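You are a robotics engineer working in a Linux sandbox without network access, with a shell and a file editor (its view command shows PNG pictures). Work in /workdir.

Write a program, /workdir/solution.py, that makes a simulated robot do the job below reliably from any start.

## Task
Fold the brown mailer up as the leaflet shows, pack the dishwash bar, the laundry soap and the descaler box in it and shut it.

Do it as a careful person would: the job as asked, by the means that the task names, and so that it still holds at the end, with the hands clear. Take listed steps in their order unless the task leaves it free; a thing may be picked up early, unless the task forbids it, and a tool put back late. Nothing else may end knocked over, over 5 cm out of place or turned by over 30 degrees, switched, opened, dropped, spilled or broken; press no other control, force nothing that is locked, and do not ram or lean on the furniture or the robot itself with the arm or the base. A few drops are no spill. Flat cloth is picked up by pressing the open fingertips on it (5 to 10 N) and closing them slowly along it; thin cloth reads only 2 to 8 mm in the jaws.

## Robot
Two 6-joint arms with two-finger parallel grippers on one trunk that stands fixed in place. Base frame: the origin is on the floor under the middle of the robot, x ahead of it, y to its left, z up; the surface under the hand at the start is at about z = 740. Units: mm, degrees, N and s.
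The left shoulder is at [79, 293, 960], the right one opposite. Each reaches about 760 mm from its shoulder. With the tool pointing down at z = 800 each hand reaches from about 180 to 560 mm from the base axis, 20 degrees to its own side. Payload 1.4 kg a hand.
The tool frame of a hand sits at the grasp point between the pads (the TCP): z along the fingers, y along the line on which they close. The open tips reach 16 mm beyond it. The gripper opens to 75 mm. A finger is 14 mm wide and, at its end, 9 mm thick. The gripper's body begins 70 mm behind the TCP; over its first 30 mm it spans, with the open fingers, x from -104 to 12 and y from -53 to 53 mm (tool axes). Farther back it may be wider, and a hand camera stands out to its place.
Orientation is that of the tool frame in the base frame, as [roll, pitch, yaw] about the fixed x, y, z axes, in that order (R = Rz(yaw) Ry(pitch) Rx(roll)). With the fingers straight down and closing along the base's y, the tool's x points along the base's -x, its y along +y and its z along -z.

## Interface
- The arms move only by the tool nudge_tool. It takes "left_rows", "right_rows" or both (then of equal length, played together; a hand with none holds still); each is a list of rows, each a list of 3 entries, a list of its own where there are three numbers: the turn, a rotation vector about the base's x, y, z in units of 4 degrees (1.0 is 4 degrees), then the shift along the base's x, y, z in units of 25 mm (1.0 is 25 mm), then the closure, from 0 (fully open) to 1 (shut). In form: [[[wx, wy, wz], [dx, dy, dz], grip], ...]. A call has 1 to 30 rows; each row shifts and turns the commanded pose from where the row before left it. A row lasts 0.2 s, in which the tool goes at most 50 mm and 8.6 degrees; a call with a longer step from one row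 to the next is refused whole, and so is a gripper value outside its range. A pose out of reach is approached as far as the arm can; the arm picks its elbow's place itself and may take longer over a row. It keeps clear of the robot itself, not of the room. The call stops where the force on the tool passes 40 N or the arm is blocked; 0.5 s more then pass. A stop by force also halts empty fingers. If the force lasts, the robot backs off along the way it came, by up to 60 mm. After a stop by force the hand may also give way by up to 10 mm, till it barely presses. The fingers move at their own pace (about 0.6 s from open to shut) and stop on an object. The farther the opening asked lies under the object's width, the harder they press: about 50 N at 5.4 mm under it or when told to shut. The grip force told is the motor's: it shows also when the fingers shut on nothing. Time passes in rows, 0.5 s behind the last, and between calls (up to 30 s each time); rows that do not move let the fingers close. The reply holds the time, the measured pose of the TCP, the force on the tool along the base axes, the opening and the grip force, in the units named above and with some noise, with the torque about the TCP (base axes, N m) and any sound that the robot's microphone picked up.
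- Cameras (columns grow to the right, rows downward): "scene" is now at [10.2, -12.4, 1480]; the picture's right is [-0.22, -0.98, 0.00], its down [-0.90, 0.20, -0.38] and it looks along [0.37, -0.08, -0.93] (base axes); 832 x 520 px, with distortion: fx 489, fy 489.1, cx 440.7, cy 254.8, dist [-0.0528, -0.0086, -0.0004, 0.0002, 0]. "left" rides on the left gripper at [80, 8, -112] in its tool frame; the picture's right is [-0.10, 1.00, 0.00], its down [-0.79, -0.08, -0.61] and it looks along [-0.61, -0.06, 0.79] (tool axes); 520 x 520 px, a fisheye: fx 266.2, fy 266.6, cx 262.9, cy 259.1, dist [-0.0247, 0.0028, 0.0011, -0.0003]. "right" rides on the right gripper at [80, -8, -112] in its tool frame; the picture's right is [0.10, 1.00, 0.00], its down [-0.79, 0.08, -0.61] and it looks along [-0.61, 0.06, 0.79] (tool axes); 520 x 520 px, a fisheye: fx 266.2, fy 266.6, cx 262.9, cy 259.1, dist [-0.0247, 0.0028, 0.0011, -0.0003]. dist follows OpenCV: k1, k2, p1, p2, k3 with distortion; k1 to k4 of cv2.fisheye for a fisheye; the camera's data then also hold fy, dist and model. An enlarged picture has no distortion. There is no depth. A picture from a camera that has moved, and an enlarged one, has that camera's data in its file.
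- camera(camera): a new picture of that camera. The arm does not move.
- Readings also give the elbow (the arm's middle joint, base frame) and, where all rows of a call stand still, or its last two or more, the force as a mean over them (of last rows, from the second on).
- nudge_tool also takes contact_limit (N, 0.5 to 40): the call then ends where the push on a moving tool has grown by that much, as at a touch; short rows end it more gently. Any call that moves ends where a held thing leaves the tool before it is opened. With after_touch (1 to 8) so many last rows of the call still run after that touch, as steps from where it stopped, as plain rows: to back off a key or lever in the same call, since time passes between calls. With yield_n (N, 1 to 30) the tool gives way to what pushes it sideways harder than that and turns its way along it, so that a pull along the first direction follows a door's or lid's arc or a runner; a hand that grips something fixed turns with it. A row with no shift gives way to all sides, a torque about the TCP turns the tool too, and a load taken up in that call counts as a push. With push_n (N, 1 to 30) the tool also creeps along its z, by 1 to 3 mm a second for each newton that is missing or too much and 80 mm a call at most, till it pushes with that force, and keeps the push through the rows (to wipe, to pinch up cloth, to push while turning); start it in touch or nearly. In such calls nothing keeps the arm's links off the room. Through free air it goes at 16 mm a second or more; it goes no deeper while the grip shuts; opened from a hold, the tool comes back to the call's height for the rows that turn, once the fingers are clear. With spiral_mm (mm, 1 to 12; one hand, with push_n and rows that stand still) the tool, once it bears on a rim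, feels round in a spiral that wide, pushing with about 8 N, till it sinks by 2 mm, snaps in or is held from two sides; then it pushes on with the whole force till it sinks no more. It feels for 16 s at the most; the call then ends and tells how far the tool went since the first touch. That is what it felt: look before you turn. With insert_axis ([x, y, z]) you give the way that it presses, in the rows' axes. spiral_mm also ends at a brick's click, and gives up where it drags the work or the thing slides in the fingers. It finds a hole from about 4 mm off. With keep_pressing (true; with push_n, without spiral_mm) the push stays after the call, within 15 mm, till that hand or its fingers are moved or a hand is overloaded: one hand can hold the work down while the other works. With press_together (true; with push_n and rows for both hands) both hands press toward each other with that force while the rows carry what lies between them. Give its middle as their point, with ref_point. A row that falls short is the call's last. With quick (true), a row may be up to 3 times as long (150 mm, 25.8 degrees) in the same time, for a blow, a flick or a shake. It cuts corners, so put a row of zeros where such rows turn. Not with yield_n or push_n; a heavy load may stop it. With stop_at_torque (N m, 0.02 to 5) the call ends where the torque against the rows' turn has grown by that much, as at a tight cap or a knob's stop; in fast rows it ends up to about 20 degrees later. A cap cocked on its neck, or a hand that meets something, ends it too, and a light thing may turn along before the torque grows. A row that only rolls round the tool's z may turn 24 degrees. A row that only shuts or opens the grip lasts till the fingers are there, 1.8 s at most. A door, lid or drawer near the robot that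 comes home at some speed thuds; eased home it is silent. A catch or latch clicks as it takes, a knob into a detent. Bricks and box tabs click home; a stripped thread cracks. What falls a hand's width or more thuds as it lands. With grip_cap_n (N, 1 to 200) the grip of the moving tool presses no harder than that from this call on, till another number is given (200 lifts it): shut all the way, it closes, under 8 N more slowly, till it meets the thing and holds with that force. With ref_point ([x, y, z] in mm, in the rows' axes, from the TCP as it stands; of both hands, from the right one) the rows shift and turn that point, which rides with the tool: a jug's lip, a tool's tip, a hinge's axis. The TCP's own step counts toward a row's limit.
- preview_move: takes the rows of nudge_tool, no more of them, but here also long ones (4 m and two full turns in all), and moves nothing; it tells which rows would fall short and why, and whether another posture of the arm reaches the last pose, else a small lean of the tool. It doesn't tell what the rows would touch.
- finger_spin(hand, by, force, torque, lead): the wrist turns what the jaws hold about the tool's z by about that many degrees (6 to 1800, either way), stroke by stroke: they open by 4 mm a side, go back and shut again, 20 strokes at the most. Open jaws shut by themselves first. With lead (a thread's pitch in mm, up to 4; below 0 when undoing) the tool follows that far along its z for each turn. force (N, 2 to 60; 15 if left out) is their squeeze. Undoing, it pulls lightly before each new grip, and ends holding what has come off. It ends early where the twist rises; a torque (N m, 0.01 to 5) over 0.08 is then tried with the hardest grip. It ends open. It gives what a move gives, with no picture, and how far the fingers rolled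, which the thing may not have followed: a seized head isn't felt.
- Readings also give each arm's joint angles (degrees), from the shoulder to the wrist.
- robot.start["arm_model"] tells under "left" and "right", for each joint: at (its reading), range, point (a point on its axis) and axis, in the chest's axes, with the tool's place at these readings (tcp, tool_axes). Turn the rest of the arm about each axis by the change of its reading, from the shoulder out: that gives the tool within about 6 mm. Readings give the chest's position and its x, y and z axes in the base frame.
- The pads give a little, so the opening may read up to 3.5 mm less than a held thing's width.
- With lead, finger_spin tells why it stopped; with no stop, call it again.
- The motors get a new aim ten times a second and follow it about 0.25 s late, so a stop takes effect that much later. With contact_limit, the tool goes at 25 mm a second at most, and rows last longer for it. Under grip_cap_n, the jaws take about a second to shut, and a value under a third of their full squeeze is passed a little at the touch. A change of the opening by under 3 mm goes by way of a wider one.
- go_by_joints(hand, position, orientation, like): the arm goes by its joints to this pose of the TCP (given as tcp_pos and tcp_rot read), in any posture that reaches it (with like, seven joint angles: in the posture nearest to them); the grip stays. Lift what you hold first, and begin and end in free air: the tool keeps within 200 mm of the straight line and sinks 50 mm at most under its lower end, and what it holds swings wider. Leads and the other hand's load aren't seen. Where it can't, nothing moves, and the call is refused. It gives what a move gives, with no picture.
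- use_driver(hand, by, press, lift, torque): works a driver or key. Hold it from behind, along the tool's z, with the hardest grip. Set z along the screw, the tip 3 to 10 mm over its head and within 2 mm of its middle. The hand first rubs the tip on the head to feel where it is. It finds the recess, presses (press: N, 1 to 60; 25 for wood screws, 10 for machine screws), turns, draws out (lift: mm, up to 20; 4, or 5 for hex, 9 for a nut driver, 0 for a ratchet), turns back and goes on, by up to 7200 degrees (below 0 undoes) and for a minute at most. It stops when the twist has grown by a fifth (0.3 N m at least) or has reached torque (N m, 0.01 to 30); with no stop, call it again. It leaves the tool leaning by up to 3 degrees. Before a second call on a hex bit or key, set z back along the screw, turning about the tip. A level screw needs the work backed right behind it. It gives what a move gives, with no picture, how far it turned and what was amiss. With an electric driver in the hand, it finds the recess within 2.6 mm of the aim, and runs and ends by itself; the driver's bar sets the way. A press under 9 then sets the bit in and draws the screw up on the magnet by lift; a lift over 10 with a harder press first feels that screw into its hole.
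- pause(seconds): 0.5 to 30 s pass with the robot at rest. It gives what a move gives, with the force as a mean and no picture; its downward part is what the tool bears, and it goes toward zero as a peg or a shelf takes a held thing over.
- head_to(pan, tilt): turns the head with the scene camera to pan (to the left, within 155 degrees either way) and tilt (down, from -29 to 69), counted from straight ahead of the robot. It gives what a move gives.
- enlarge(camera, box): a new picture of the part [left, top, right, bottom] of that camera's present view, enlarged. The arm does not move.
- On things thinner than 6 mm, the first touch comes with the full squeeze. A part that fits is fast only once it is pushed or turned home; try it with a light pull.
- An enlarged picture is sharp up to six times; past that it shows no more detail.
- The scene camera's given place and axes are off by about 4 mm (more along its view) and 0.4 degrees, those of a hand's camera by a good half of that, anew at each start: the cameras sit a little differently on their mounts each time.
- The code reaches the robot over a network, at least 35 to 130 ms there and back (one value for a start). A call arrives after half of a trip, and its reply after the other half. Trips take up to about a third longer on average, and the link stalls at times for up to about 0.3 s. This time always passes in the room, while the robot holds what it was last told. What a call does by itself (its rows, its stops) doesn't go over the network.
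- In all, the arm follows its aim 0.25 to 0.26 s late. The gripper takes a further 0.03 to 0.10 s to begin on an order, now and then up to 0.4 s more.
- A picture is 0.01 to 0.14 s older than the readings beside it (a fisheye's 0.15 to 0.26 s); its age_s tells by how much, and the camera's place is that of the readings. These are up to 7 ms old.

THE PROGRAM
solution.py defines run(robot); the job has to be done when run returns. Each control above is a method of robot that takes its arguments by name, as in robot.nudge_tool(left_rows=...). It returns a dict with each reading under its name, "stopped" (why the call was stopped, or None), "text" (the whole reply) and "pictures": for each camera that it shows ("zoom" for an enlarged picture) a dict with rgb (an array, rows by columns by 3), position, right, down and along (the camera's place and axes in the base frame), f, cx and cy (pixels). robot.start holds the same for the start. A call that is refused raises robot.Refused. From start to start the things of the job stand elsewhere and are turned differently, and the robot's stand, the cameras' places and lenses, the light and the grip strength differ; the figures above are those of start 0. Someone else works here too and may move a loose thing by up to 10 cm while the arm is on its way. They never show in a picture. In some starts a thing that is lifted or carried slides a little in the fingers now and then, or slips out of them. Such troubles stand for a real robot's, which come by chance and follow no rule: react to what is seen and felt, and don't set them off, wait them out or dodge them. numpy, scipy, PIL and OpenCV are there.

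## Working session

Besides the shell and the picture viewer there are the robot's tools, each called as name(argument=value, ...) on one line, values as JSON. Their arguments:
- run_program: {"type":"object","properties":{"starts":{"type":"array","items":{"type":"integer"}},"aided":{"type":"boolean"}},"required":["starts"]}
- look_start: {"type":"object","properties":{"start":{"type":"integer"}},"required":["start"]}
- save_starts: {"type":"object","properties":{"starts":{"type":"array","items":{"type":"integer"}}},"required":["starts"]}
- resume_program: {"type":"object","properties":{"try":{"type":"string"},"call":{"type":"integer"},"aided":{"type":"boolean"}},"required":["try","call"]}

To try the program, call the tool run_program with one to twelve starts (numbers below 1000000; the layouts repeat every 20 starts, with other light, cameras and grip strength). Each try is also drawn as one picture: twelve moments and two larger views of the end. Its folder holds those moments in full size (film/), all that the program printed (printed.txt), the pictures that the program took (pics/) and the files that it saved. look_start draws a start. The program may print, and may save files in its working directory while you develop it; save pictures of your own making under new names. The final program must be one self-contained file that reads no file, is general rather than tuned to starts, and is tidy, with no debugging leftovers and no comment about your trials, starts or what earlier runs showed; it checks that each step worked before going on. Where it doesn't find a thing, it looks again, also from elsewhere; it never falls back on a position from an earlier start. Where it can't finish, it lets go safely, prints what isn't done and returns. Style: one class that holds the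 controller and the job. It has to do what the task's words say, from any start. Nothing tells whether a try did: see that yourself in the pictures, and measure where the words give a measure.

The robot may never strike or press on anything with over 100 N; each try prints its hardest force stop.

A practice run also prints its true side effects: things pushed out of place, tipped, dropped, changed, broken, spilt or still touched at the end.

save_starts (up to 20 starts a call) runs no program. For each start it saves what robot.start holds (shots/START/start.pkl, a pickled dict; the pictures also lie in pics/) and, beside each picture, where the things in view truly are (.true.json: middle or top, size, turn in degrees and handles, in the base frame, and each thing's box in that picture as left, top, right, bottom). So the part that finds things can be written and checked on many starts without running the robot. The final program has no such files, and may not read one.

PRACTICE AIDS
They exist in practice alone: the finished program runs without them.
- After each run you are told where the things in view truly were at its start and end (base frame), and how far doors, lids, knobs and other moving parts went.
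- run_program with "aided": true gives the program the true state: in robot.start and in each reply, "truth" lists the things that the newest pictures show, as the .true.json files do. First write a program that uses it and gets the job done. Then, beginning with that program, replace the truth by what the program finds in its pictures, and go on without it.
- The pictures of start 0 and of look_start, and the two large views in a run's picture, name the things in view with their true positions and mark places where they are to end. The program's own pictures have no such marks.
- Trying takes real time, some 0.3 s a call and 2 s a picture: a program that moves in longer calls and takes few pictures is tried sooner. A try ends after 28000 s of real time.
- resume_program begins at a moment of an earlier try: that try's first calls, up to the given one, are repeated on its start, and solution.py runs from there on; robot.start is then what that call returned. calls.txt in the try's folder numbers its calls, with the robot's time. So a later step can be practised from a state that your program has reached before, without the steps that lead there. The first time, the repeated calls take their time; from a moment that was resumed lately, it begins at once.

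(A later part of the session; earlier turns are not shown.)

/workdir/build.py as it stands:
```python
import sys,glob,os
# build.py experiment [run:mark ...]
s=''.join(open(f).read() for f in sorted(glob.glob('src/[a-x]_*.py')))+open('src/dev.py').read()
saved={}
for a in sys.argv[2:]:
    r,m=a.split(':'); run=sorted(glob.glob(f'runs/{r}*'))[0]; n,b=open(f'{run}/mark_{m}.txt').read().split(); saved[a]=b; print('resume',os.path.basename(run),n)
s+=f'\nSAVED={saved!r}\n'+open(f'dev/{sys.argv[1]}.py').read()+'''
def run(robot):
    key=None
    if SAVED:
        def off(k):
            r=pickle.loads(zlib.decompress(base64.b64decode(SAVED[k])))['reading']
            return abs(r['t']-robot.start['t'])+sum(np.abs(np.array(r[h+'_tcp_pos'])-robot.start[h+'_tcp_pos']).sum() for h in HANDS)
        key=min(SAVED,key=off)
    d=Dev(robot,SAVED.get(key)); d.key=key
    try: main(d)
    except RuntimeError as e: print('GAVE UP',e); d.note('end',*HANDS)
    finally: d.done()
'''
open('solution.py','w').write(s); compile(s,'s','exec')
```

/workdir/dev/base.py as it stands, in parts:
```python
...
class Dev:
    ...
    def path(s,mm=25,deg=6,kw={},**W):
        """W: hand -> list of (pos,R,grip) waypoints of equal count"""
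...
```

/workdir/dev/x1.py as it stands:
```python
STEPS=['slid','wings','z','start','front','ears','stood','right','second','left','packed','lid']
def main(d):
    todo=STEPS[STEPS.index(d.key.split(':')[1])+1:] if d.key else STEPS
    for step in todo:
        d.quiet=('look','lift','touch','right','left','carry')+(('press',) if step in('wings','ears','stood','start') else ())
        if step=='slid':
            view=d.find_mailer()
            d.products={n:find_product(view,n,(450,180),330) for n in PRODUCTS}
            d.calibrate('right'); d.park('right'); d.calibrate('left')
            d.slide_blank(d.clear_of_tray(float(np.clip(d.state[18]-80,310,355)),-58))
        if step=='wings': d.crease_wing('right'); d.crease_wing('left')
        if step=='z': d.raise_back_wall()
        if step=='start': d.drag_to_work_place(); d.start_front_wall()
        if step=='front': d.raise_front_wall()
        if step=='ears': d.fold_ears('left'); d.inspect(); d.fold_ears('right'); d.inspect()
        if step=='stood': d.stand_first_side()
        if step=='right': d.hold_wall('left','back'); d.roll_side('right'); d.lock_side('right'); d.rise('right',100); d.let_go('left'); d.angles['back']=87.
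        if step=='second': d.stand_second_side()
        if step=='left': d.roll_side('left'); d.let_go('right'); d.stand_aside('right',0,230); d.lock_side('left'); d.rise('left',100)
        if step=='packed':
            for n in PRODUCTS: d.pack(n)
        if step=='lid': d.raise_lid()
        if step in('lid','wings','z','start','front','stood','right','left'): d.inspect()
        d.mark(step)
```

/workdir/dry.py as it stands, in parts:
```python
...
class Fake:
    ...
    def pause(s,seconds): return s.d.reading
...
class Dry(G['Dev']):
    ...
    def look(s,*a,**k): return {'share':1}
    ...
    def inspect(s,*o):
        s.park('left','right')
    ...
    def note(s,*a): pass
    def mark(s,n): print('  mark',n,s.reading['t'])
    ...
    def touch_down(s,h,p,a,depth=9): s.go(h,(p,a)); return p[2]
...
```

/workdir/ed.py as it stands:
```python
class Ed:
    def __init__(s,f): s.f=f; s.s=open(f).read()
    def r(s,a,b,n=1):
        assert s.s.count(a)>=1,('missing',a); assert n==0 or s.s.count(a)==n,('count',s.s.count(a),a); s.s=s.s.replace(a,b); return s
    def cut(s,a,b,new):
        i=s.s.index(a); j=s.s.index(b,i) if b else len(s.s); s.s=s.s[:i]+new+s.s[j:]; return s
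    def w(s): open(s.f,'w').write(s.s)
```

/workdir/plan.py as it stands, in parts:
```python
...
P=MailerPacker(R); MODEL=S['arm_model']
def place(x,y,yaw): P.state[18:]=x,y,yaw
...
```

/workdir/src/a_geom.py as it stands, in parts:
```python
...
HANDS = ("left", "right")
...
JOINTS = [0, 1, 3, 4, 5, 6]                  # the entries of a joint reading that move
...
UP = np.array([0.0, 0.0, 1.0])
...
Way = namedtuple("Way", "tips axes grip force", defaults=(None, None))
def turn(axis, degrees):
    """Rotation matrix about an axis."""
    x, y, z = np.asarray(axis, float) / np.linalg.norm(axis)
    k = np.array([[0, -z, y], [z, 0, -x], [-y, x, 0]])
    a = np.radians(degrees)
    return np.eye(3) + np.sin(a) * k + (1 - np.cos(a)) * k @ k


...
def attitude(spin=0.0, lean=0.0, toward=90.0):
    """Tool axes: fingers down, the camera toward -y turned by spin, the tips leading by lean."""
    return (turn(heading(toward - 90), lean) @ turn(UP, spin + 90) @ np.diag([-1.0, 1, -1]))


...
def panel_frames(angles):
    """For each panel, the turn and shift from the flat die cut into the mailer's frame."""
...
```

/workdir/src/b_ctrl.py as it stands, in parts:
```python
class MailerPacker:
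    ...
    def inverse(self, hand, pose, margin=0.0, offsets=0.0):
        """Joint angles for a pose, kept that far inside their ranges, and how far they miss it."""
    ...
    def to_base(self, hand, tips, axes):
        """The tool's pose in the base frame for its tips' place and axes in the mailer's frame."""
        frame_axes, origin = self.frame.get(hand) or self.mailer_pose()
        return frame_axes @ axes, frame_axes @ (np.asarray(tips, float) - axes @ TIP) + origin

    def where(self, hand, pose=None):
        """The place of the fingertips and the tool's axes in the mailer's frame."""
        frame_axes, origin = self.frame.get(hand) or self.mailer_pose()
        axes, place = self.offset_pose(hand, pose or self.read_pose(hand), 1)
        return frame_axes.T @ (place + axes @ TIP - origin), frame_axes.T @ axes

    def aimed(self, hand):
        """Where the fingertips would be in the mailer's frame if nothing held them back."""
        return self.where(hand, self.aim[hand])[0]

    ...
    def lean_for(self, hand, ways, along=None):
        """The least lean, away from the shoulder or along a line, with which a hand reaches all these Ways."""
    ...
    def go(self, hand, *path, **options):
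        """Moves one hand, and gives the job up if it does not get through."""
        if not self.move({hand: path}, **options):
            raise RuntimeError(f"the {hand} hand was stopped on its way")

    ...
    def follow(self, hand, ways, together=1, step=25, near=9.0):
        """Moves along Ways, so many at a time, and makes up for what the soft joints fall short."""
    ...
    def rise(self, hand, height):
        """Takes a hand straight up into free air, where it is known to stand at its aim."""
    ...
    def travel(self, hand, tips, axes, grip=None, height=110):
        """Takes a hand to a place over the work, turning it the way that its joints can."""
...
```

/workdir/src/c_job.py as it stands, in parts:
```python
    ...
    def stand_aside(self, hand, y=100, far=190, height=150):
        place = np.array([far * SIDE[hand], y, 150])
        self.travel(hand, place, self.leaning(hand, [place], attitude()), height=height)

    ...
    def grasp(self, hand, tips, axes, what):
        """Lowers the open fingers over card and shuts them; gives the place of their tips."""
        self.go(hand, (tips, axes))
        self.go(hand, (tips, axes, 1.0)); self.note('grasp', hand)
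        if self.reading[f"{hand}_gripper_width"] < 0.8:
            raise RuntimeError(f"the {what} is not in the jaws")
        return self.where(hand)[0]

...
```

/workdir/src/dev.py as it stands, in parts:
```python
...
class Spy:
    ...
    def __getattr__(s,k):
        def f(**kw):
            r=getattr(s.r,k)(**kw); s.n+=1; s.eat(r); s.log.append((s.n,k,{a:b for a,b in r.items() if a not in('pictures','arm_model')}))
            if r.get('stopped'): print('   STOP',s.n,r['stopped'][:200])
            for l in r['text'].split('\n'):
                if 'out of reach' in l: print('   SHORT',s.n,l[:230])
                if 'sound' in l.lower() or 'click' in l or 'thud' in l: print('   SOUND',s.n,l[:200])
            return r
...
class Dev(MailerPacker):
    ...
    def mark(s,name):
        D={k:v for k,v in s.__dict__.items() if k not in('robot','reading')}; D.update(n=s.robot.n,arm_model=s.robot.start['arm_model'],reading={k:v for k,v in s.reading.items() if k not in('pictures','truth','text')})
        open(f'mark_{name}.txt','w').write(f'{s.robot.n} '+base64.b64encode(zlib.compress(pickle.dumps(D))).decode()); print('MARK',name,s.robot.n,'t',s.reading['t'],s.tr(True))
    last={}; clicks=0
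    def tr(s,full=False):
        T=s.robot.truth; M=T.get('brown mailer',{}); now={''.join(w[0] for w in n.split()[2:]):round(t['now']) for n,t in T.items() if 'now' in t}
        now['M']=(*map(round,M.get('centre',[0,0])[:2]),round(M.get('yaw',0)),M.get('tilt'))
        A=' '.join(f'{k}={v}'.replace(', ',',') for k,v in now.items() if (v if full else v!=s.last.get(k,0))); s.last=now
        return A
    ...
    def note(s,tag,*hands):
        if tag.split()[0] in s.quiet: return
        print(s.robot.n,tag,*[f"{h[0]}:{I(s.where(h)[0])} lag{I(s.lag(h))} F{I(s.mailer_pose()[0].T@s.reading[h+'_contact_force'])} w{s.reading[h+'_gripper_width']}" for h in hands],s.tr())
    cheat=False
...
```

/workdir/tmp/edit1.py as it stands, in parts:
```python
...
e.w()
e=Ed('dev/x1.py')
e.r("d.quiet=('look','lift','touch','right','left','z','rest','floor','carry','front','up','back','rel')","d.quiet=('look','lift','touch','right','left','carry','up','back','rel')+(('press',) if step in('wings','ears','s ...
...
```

View /workdir/runs/106_start14/film.png

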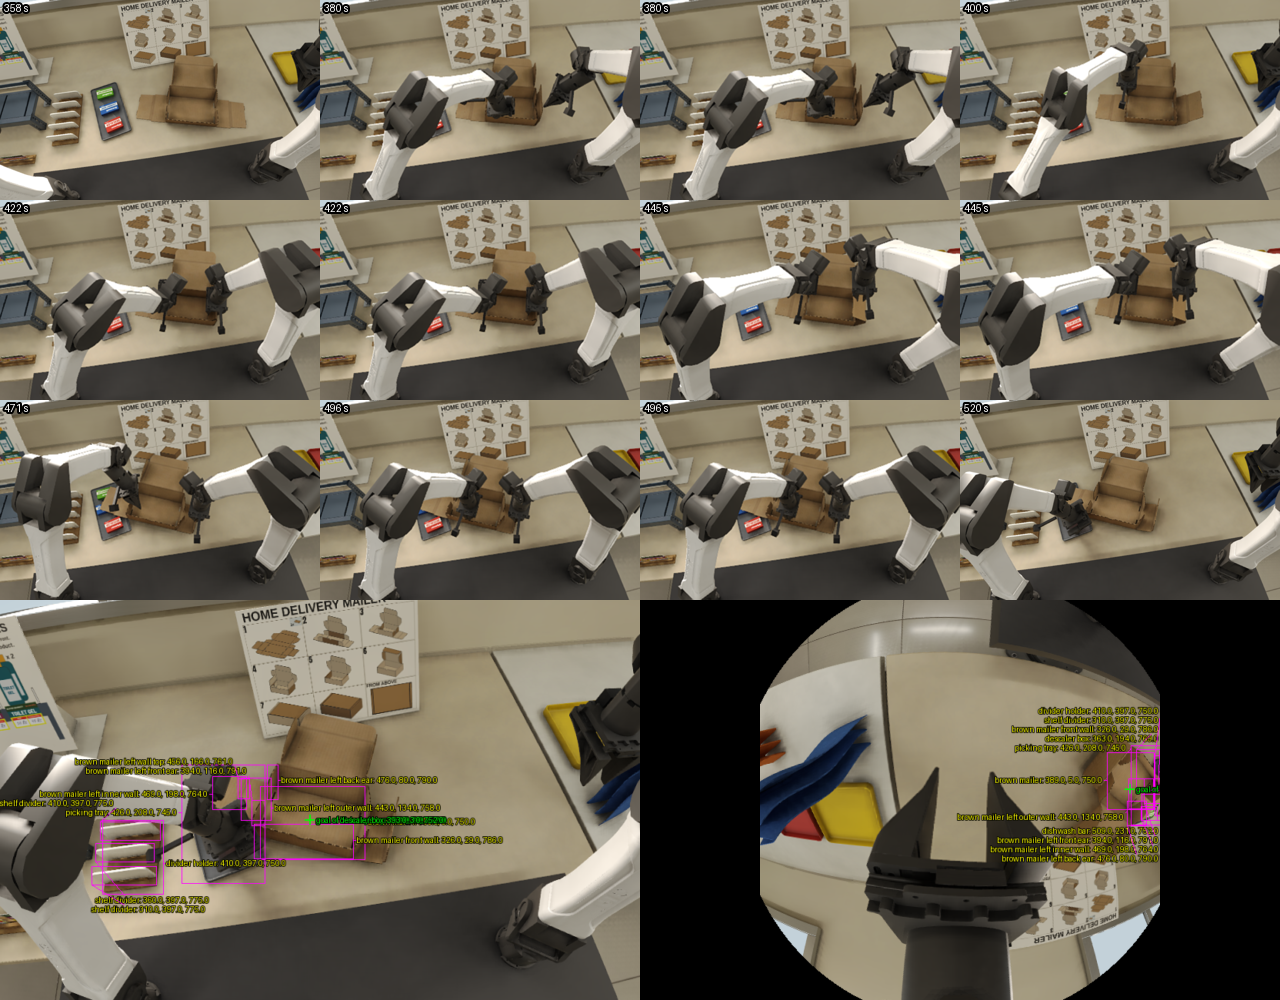

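```bash
cd /workdir; cat > tmp/e.py <<'E'
from ed import Ed
Ed('src/dev.py').r("if tag.split()[0] in s.quiet: return","""if tag.split()[0] in s.quiet or s.hush:
            open('notes.txt','a').write(' '.join(map(str,s.line(tag,hands)))+'\\n'); return
        print(*s.line(tag,hands))
    hush=False
    def line(s,tag,hands):""").r("        print(s.robot.n,tag,*[","        return (s.robot.n,tag,*[").r("print('   STOP',s.n,r['stopped'][:200])","print('   STOP',s.n,re.sub(r'stopped in |the force on the tool passed its limit |\\(the readings.*|; the commanded.*','',r['stopped'])[:160])").r("'t',s.reading['t'],s.tr(True))","'t',s.reading['t'],s.tr(not s.hush))").w()
Ed('dev/x1.py').r("        if step=='slid':","        d.hush=step not in LOUD\n        if step=='slid':").r("def main","LOUD=('packed','lid')\ndef main").w()
E
PYTHONPATH=. python3 tmp/e.py; python3 build.py x1 092_start14:ears
```

```text
resume 092_start14 217
```

resume_program(try="092_start14", call=217, aided=true)

```text
start 14: the program ran to its end; ended at 611 s after 167 calls; force stops 0; side effects: none; picture: runs/107_start14/film.png
truly, at the start (base frame, mm): brown mailer middle [324.0, -141.0, 741.0], turned -85.0 degrees; dishwash bar middle [511.0, 231.0, 752.0], turned 101.0 degrees; brown mailer inside top [328.0, -141.0, 743.0], turned -85.0 degrees; laundry soap middle [428.0, 210.0, 752.0], turned 104.0 degrees; descaler box middle [346.0, 190.0, 752.0], turned 107.0 degrees; brown mailer left outer wall middle [312.0, -2.0, 741.0], turned to 0.0 degrees (shut 90.0, open 0.0); brown mailer back wall middle [422.0, -132.0, 741.0], turned to -0.0 degrees (shut 90.0, open 0.0); brown mailer front wall middle [227.0, -150.0, 741.0], turned to 0.0 degrees (shut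 90.0, open 0.0); brown mailer left wall top middle [309.0, 33.0, 741.0], turned to 0.0 degrees (shut 90.0, open 0.0); brown mailer left back ear middle [409.0, 2.0, 741.0], turned to 0.0 degrees (shut 90.0, open 0.0); brown mailer left front ear middle [216.0, -15.0, 741.0], turned to -0.0 degrees (shut 90.0, open 0.0); bath cleaner card middle [246.0, 574.0, 778.0], turned -90.0 degrees; shelf divider middle [310.0, 397.0, 775.0], turned 0.0 degrees; brown mailer left inner wall middle [306.0, 67.0, 741.0], turned to 0.0 degrees (shut 90.0, open 0.0); shelf divider middle [360.0, 397.0, 775.0], turned 0.0 degrees; brown mailer right outer wall middle [336.0, -280.0, 741.0], turned to 0.0 degrees (shut 90.0, open 0.0)
truly, at the end (base frame, mm): brown mailer middle [339.0, -79.0, 741.0], turned -114.0 degrees; dishwash bar middle [359.0, -26.0, 751.0], turned -25.0 degrees; brown mailer inside top [343.0, -81.0, 743.0], turned -114.0 degrees; laundry soap middle [343.0, -70.0, 751.0], turned 155.0 degrees; descaler box middle [314.0, -129.0, 751.0], turned 156.0 degrees; bath cleaner card middle [246.0, 574.0, 778.0], turned -90.0 degrees; shelf divider middle [310.0, 397.0, 775.0], turned 0.0 degrees; shelf divider middle [360.0, 397.0, 775.0], turned 0.0 degrees; shelf divider middle [410.0, 397.0, 775.0], turned 0.0 degrees; floor wash card middle [246.0, 686.0, 778.0], turned -90.0 degrees; divider holder middle [410.0, 397.0, 750.0], turned -90.0 degrees; shelf divider middle [460.0, 397.0, 775.0], turned 0.0 degrees; brown mailer right lid wing middle [338.0, -184.0, 871.0], turned to 89.8 degrees (shut 90.0, open 0.0); shelf divider middle [510.0, 397.0, 775.0], turned 0.0 degrees; brown mailer right wall top middle [297.0, -176.0, 805.0], turned to 89.7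 degrees (shut 90.0, open 0.0); card holder middle [245.0, 742.0, 750.0], turned -90.0 degrees
truly, parts that move: brown mailer left outer wall turns from 90 (shut) to 0 (open) degrees: 0 at the start, 0 to 90.4 on the way, 89.6 at the end; brown mailer back wall turns from 90 (shut) to 0 (open) degrees: -0 at the start, -0 to 92 on the way, 91.2 at the end; brown mailer front wall turns from 90 (shut) to 0 (open) degrees: 0 at the start, 0 to 92 on the way, 85.8 at the end; brown mailer left wall top turns from 90 (shut) to 0 (open) degrees: 0 at the start, 0 to 98.3 on the way, 91.8 at the end; brown mailer left back ear turns from 90 (shut) to 0 (open) degrees: 0 at the start, 0 to 95.4 on the way, 89.6 at the end; brown mailer left front ear turns from 90 (shut) to 0 (open) degrees: -0 at the start, -0 to 90.5 on the way, 89.6 at the end; brown mailer left inner wall turns from 90 (shut) to 0 (open) degrees: 0 at the start, 0 to 111.9 on the way, 87.6 at the end; brown mailer right outer wall turns from 90 (shut) to 0 (open) degrees: 0 at the start, 0 to 90.5 on the way, 89.6 at the end
7 seen/true {'right top': (83, 90), 'right inner': (100, 89)}
MARK right 277 t 450.8 rwt=90 lbe=91 M=(372,-152,-105,0)
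MARK second 290 t 475.5 low=42 lwt=1 liw=1 M=(345,-72,-112,0)
   SOUND 311 heard: click, click
  inspect 317 seen/true {'left front ear': (85, 90), 'right front ear': (95, 90), 'right top': (82, 90), 'right inner': (100, 90), 'left top': (83, 92), 'left inner': (100, 87)}
MARK left 317 t 511.6 lwt=92 liw=87 M=(341,-79,-114,0)
319 seen (array([343.5, 188.9, 752. ]), 107.24145889282227) l:-247,-104,68 lag2,0,0 F0,0,1 w67.8 
321 took l:-249,-106,6 lag2,1,-1 F1,0,0 w49.1 
325 over l:55,-2,107 lag1,1,1 F2,3,0 w49.1 
327 down l:56,-5,14 lag0,-2,3 F0,-1,5 w49.1 
descaler box (array([61.7, -0.5, 12. ]), np.float64(270.06821815840436))
333 seen (array([426.2, 208.2, 752. ]), 103.39249801635742) l:-305,-34,73 lag0,1,6 F1,-1,1 w68.1 M=(340,-80,-113,0)
335 took l:-304,-36,12 lag-1,1,4 F0,0,1 w44.3 
339 over l:4,-4,105 lag0,0,2 F1,0,0 w44.3 
341 down l:-4,-4,15 lag-8,-1,7 F-4,-3,10 w44.3 
laundry soap (array([-4.2,  1.8, 12. ]), np.float64(269.74974690609656))
347 seen (array([509.2, 229.9, 752. ]), 100.00798034667969) l:-362,33,70 lag-3,-2,2 F1,0,1 w67.6 
349 took l:-355,32,11 lag1,0,4 F0,2,2 w47.3 
353 over l:-54,-4,109 lag2,-1,3 F0,0,-1 w47.3 
355 down l:-54,-4,24 lag2,-1,13 F-1,-5,21 w47.3 
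dishwash bar (array([-56.1,  -1.5,  12. ]), np.float64(268.66820969600667))
MARK packed 358 t 573.1 riw=90 rwt=90 rfe=90 row=90 rbe=90 rlw=90 fw=86 lfe=90 lbe=90 low=90 lwt=92 bw=91 liw=88 llw=95 l=-73 M=(340,-80,-113,0)
362 grasp l:-31,-70,47 lag-1,0,2 F2,1,2 w2.4 M=(341,-80,-113,0)
366 under r:78,159,56 lag2,0,0 F-1,2,-2 w0.0 l=-72 M=(340,-80,-113,0)
367 lid -76 r:77,156,84 lag3,0,-2 F-1,3,-1 w0.0 l=-57
368 lid -60 r:76,148,108 lag2,2,-2 F0,2,-2 w0.0 l=-45
369 lid -45 r:76,133,128 lag2,2,-2 F0,3,-1 w0.0 l=-33
370 lid -29 r:76,113,146 lag1,3,-1 F0,3,-2 w0.0 l=-21
371 lid -14 r:76,90,156 lag1,2,-1 F-1,3,0 w0.0 l=-9
372 lid 1 r:77,65,161 lag0,3,0 F0,3,0 w0.0 l=4
373 lid 16 r:77,44,159 lag0,7,2 F2,5,0 w0.0 l=16 tf=-1 M=(340,-80,-114,0)
374 lid 32 r:73,36,154 lag-4,22,7 F4,7,6 w0.0 l=20 tf=-13 M=(340,-79,-114,0)
376 rest r:150,141,122 lag0,1,1 F0,-2,0 w0.0 l=0 M=(339,-79,-114,0)
  inspect 384 seen/true {'left front ear': (84, 90), 'right top': (85, 90), 'right inner': (101, 90), 'left top': (87, 92), 'left inner': (100, 88)}
MARK lid 384 t 610.7 riw=90 rwt=90 rfe=90 row=90 rbe=90 rlw=90 fw=86 lfe=90 lbe=90 low=90 lwt=92 bw=91 liw=88 llw=95 tf=-1 M=(339,-79,-114,0)
```

```bash
cd /workdir; cat > tmp/p1.py <<'E'
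import sys; sys.path.insert(0,'/workdir')
from plan import *
def way(lam,tau,x,spin,gam):
    R,o=panel_frames({'back':90,'lid':lam,'tuck':tau})['tuck']
    return Way(o+R@[x,258.5+34,0],R@turn([1,0,0],-90)@attitude(spin,gam,0),1.)
def marg(h,w):
    q,m=P.inverse(h,P.to_base(h,w.tips,w.axes)); lo,hi=np.array(MODEL[h]['range'])[JOINTS].T
    return (min(np.minimum(q-lo,hi-q).min(),q[2]-30) if m<.5 else -m),q
for pl in((345,-70,-112),(360,-70,-100),(360,-70,-125)):
  place(*pl); print(pl)
  for h,x,spin,gams in(('right',50,90,(-30,-15,0)),('right',50,-90,(-15,0,15)),('left',-50,-90,(0,15,30)),('left',-50,90,(0,15))):
    for gam in gams:
        W=[way(l,t,x,spin,gam) for l,t in((0,0),(-15,45),(-30,90),(-35,118),(15,65))]
        W=[W[0]._replace(tips=W[0].tips+45*UP)]+W
        M=[marg(h,w) for w in W]
        if min(m[0] for m in M[2:])>0: print(' ',h,spin,gam,[round(m[0]) for m in M],M[1][1],M[4][1])
E
python3 tmp/p1.py
```

```text
(345, -70, -112)
  right 90 -15 [9, 20, 50, 37, 12, 15] [ 25.  16.  84.  68.  80. -42.] [ 48.  27. 150. -76. 144. -79.]
  right 90 0 [-52, 4, 33, 34, 18, 8] [ 30.  29.  67.  84.  90. -38.] [ 50.  30. 138. -56. 160. -70.]
  left -90 0 [-85, -65, 37, 46, 25, 29] [ 48.  67.   2.  88.  90. -64.] [ 57.  41. 120. -63. 125. -85.]
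  left -90 15 [-72, -40, 48, 42, 19, 20] [ 43.  66.   2.  88.  76. -68.] [ 51.  37. 129. -69. 104. -86.]
  left -90 30 [-58, -18, 45, 38, 15, 14] [ 38.  59.  17.  88.  61. -72.] [ 44.  36. 132. -73.  82. -87.]
  left 90 0 [-75, -118, 11, 16, 18, 19] [ 39.  50.  32.  86.  90. 107.] [ 45.  36. 132. -70. 113.  93.]
  left 90 15 [-46, -60, 16, 21, 16, 15] [ 34.  61.  13.  88.  75. 102.] [ 38.  37. 132. -72.  91.  92.]
(360, -70, -100)
  right 90 -15 [2, 14, 53, 37, 8, 14] [ 25.  25.  73.  74.  78. -54.] [ 42.  29. 150. -80. 126. -83.]
  right 90 0 [-157, 0, 40, 44, 19, 16] [ 30.  36.  57.  88.  90. -50.] [ 46.  31. 140. -69. 146. -80.]
  left -90 0 [-91, -66, 31, 50, 30, 30] [ 46.  67.   2.  88.  90. -54.] [ 57.  43. 115. -58. 137. -83.]
  left -90 15 [-68, -28, 47, 48, 21, 26] [ 41.  65.   2.  88.  77. -58.] [ 53.  38. 126. -67. 117. -85.]
  left -90 30 [-40, 5, 55, 44, 15, 17] [ 36.  49.  35.  82.  63. -60.] [ 46.  36. 133. -73.  96. -86.]
  left 90 15 [-78, 4, 6, 14, 15, 16] [ 32.  45.  45.  84.  76. 113.] [ 40.  36. 134. -73. 104.  94.]
(360, -70, -125)
  right 90 -30 [29, 39, 52, 29, 5, 17] [ 20.   2. 104.  49.  73. -31.] [ 46.  27. 156. -83. 140. -79.]
  right 90 -15 [11, 22, 45, 37, 21, 8] [ 24.  15.  87.  66.  82. -30.] [ 49.  28. 144. -64. 157. -72.]
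  left -90 0 [-100, -65, 34, 37, 24, 22] [ 48.  67.   2.  88.  90. -77.] [ 53.  41. 120. -64. 108. -88.]
  left -90 15 [-78, -58, 37, 33, 21, 18] [ 43.  66.   2.  88.  75. -81.] [ 46.  39. 125. -67.  86. -89.]
  left -90 30 [-80, -55, 31, 30, 21, 18] [ 38.  67.   2.  88.  60. -86.] [ 39.  40. 124. -67.  64. -89.]
  left 90 0 [-83, -62, 24, 25, 21, 18] [39. 66.  4. 88. 90. 94.] [ 41.  39. 125. -67.  95.  91.]
  left 90 15 [-75, -54, 29, 29, 23, 19] [34. 69.  2. 88. 75. 89.] [ 34.  41. 120. -65.  74.  90.]
```

```bash
cd /workdir; cat >> src/d_pack.py <<'E'

    def on_tuck(self, lid, tuck, x, depth, outside=0.0):
        """A point that far from the tuck's crease and outside it, and the tuck's axes, at these angles."""
        axes, origin = panel_frames({**self.angles, "lid": lid, "tuck": tuck})["tuck"]
        return origin + axes @ [x, 258.5 + depth, -outside], axes

    def bend_tuck(self):
        """Grasps the upright tuck and tilts it well past square."""
        def way(lid, tuck, grip=None, depth=32):
            tips, axes = self.on_tuck(lid, tuck, 50, depth)
            return Way(tips, axes @ turn([1, 0, 0], -90) @ attitude(90, -15, 0), grip)

        self.stand_aside("left", -70, 280)
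        self.travel("right", *way(self.angles["lid"], 8, 0.3, 75)[:3], 265)
        self.look("right", loose={"lid": 6, "tuck": 6})
        self.grasp("right", *way(self.angles["lid"], 5)[:2], "tuck")
        for lid, tuck in ((-5, 25), (-12, 50), (-20, 75), (-28, 100), (-32, 120)):
            self.go("right", way(lid, tuck), step=20); self.note('bend', 'right')
        self.reading = self.robot.pause(seconds=4)
        self.go("right", way(-20, 100), way(0, 75), way(12, 66), step=20); self.note('bent', 'right')
        self.go("right", way(12, 66, 0.6), way(8, 64, 0.6, 85)); self.note('left', 'right')
        tips, axes = self.where("right")
        self.go("right", (tips + [60, 0, 25], turn([1, 0, 0], -30) @ axes))
        self.angles.update({"lid": 0.0, "tuck": 66.0})

    def tuck_in(self):
        """Steers the tuck, and with it the lid, behind the front wall with a fingertip."""
        tool = attitude(-90, 22, 90)

        def way(lid, tuck, outside=3.0, force=0.0):
            tips, axes = self.on_tuck(lid, tuck, 0, 36, outside)
            return Way(tips, tool, 1.0, force * axes[:, 2])

        lid, tuck = self.angles["lid"], self.angles["tuck"]
        tool = self.lean_for("left", [way(lid, tuck, 30), way(66, 106)], np.array([1, 0, 0])) @ tool
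        self.travel("left", *way(lid, tuck, 30)[:3], 240)
        self.look("left", loose={"lid": 6, "tuck": 6})
        lid, tuck = self.angles["lid"], self.angles["tuck"]
        self.go("left", way(lid, tuck, 12), way(lid, tuck), step=15); self.note('on', 'left')
        for share in (0.2, 0.4, 0.6, 0.8, 1):
            self.follow("left", [way(lid + share * (45 - lid), tuck + share**0.5 * (88 - tuck), 3, 3)], near=4, step=15); self.note('arc', 'left')
        self.mark('arc')
        stop, axes = np.array([0, 82, 0.0]), attitude(90, 10, 270)
        self.travel("right", stop + 80 * UP, axes, 1.0, 150)
        self.go("right", (stop + 12 * UP, axes))
        stop[2] = self.touch_down("right", stop, axes)
        self.go("right", Way(stop, axes, None, np.array([0, -4, -12])), step=12); self.note('stop', 'right')
        for lid, tuck in ((50, 98), (55, 106), (62, 108), (67, 107), (71, 105)):
            self.follow("left", [way(lid, tuck, 3, 5.5)], near=2.5, step=10); self.note('in %d' % lid, *HANDS)
        self.mark('in')
        self.go("left", way(71, 100, 6), way(60, 85, 25)); self.note('off', 'left')
        self.rise("right", 150)
        self.angles.update({"lid": 71.0, "tuck": 98.0})
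E
cat > tmp/e.py <<'E'
from ed import Ed
e=Ed('src/d_pack.py')
e.r('''            self.go("left", (tips + 25 * UP, axes), (tips, axes), step=25)
''','''            self.go("left", (tips + 25 * UP, axes), (tips + 14 * UP, axes), step=25)
            self.go("left", (tips + 4 * UP, axes), step=12)
            tips[2] = self.touch_down("left", tips - 4 * UP, axes, 8) + 2.5
            self.go("left", (tips, axes))
''')
e.r('''        self.go("left", (self.aimed("left") - 62 * UP, axes), (self.aimed("left") - 62 * UP - aside, axes), step=18); self.note('down', 'left')
''','''        spot[:2] = self.aimed("left")[:2]
        self.go("left", (spot + 10 * UP, axes), step=18)
        spot[2] = self.touch_down("left", spot + 4 * UP, axes, 18) + 1.5
        self.go("left", (spot, axes), (spot - 1.2 * aside, axes), step=12); self.note('down', 'left')
''').r('''7.5 + abs(x) / 16''','''6 + abs(x) / 16''')
e.r('''        for a in np.linspace(first, 32, 9)[1:]:
            self.go("right", way(a), step=25); self.note('lid %d' % a, 'right')
''','''        self.go("right", *map(way, np.linspace(first, 14, 8)[1:]), step=25); self.note('lid', 'right')
''').r("(10, -10, -30, -50)), way(-50, 150, 0)","(-10, -30)), way(-30, 150, 0)").r('self.angles["lid"] = -10.0','self.angles["lid"] = -3.0')
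e.w()
Ed('src/a_geom.py').r('(345.0, -65.0, -112.0)','(355.0, -65.0, -112.0)').w()
Ed('dev/x1.py').r("'packed','lid']","'packed','lid','tuck','tucked']").r("        if step in('lid',","""        if step=='tuck': d.bend_tuck()
        if step=='tucked': d.tuck_in()
        if step in('tuck','tucked','lid',""").r("LOUD=('packed','lid')","LOUD=('tuck','tucked')").r("def main(d):","def main(d):\n    if d.key: d.quiet=('look',); d.inspect()").w()
Ed('src/dev.py').r("if abs(a-T.get(n,a))>4}","if abs(a-T.get(n,a))>4 and not(a>70 and n[-3:] in('top','ner','ear') and abs(a-T[n])<15)}").w()
E
PYTHONPATH=. python3 tmp/e.py; python3 build.py x1 107_start14:lid && python3 dry.py 30; grep -c STOP runs/107_start14/printed.txt
```

```text
resume 107_start14 384
dry 107_start14:lid
   DRY reach {'right': ('row', 2, array([ 383., -161.,  924.]), array([ 51.,  39., 156., -88., 149., -94.]), np.float64(94.3))} ['bend_tuck']
  mark tuck 633.3
  mark arc 643.3
  mark in 654.1
  mark tucked 661.7
3
```

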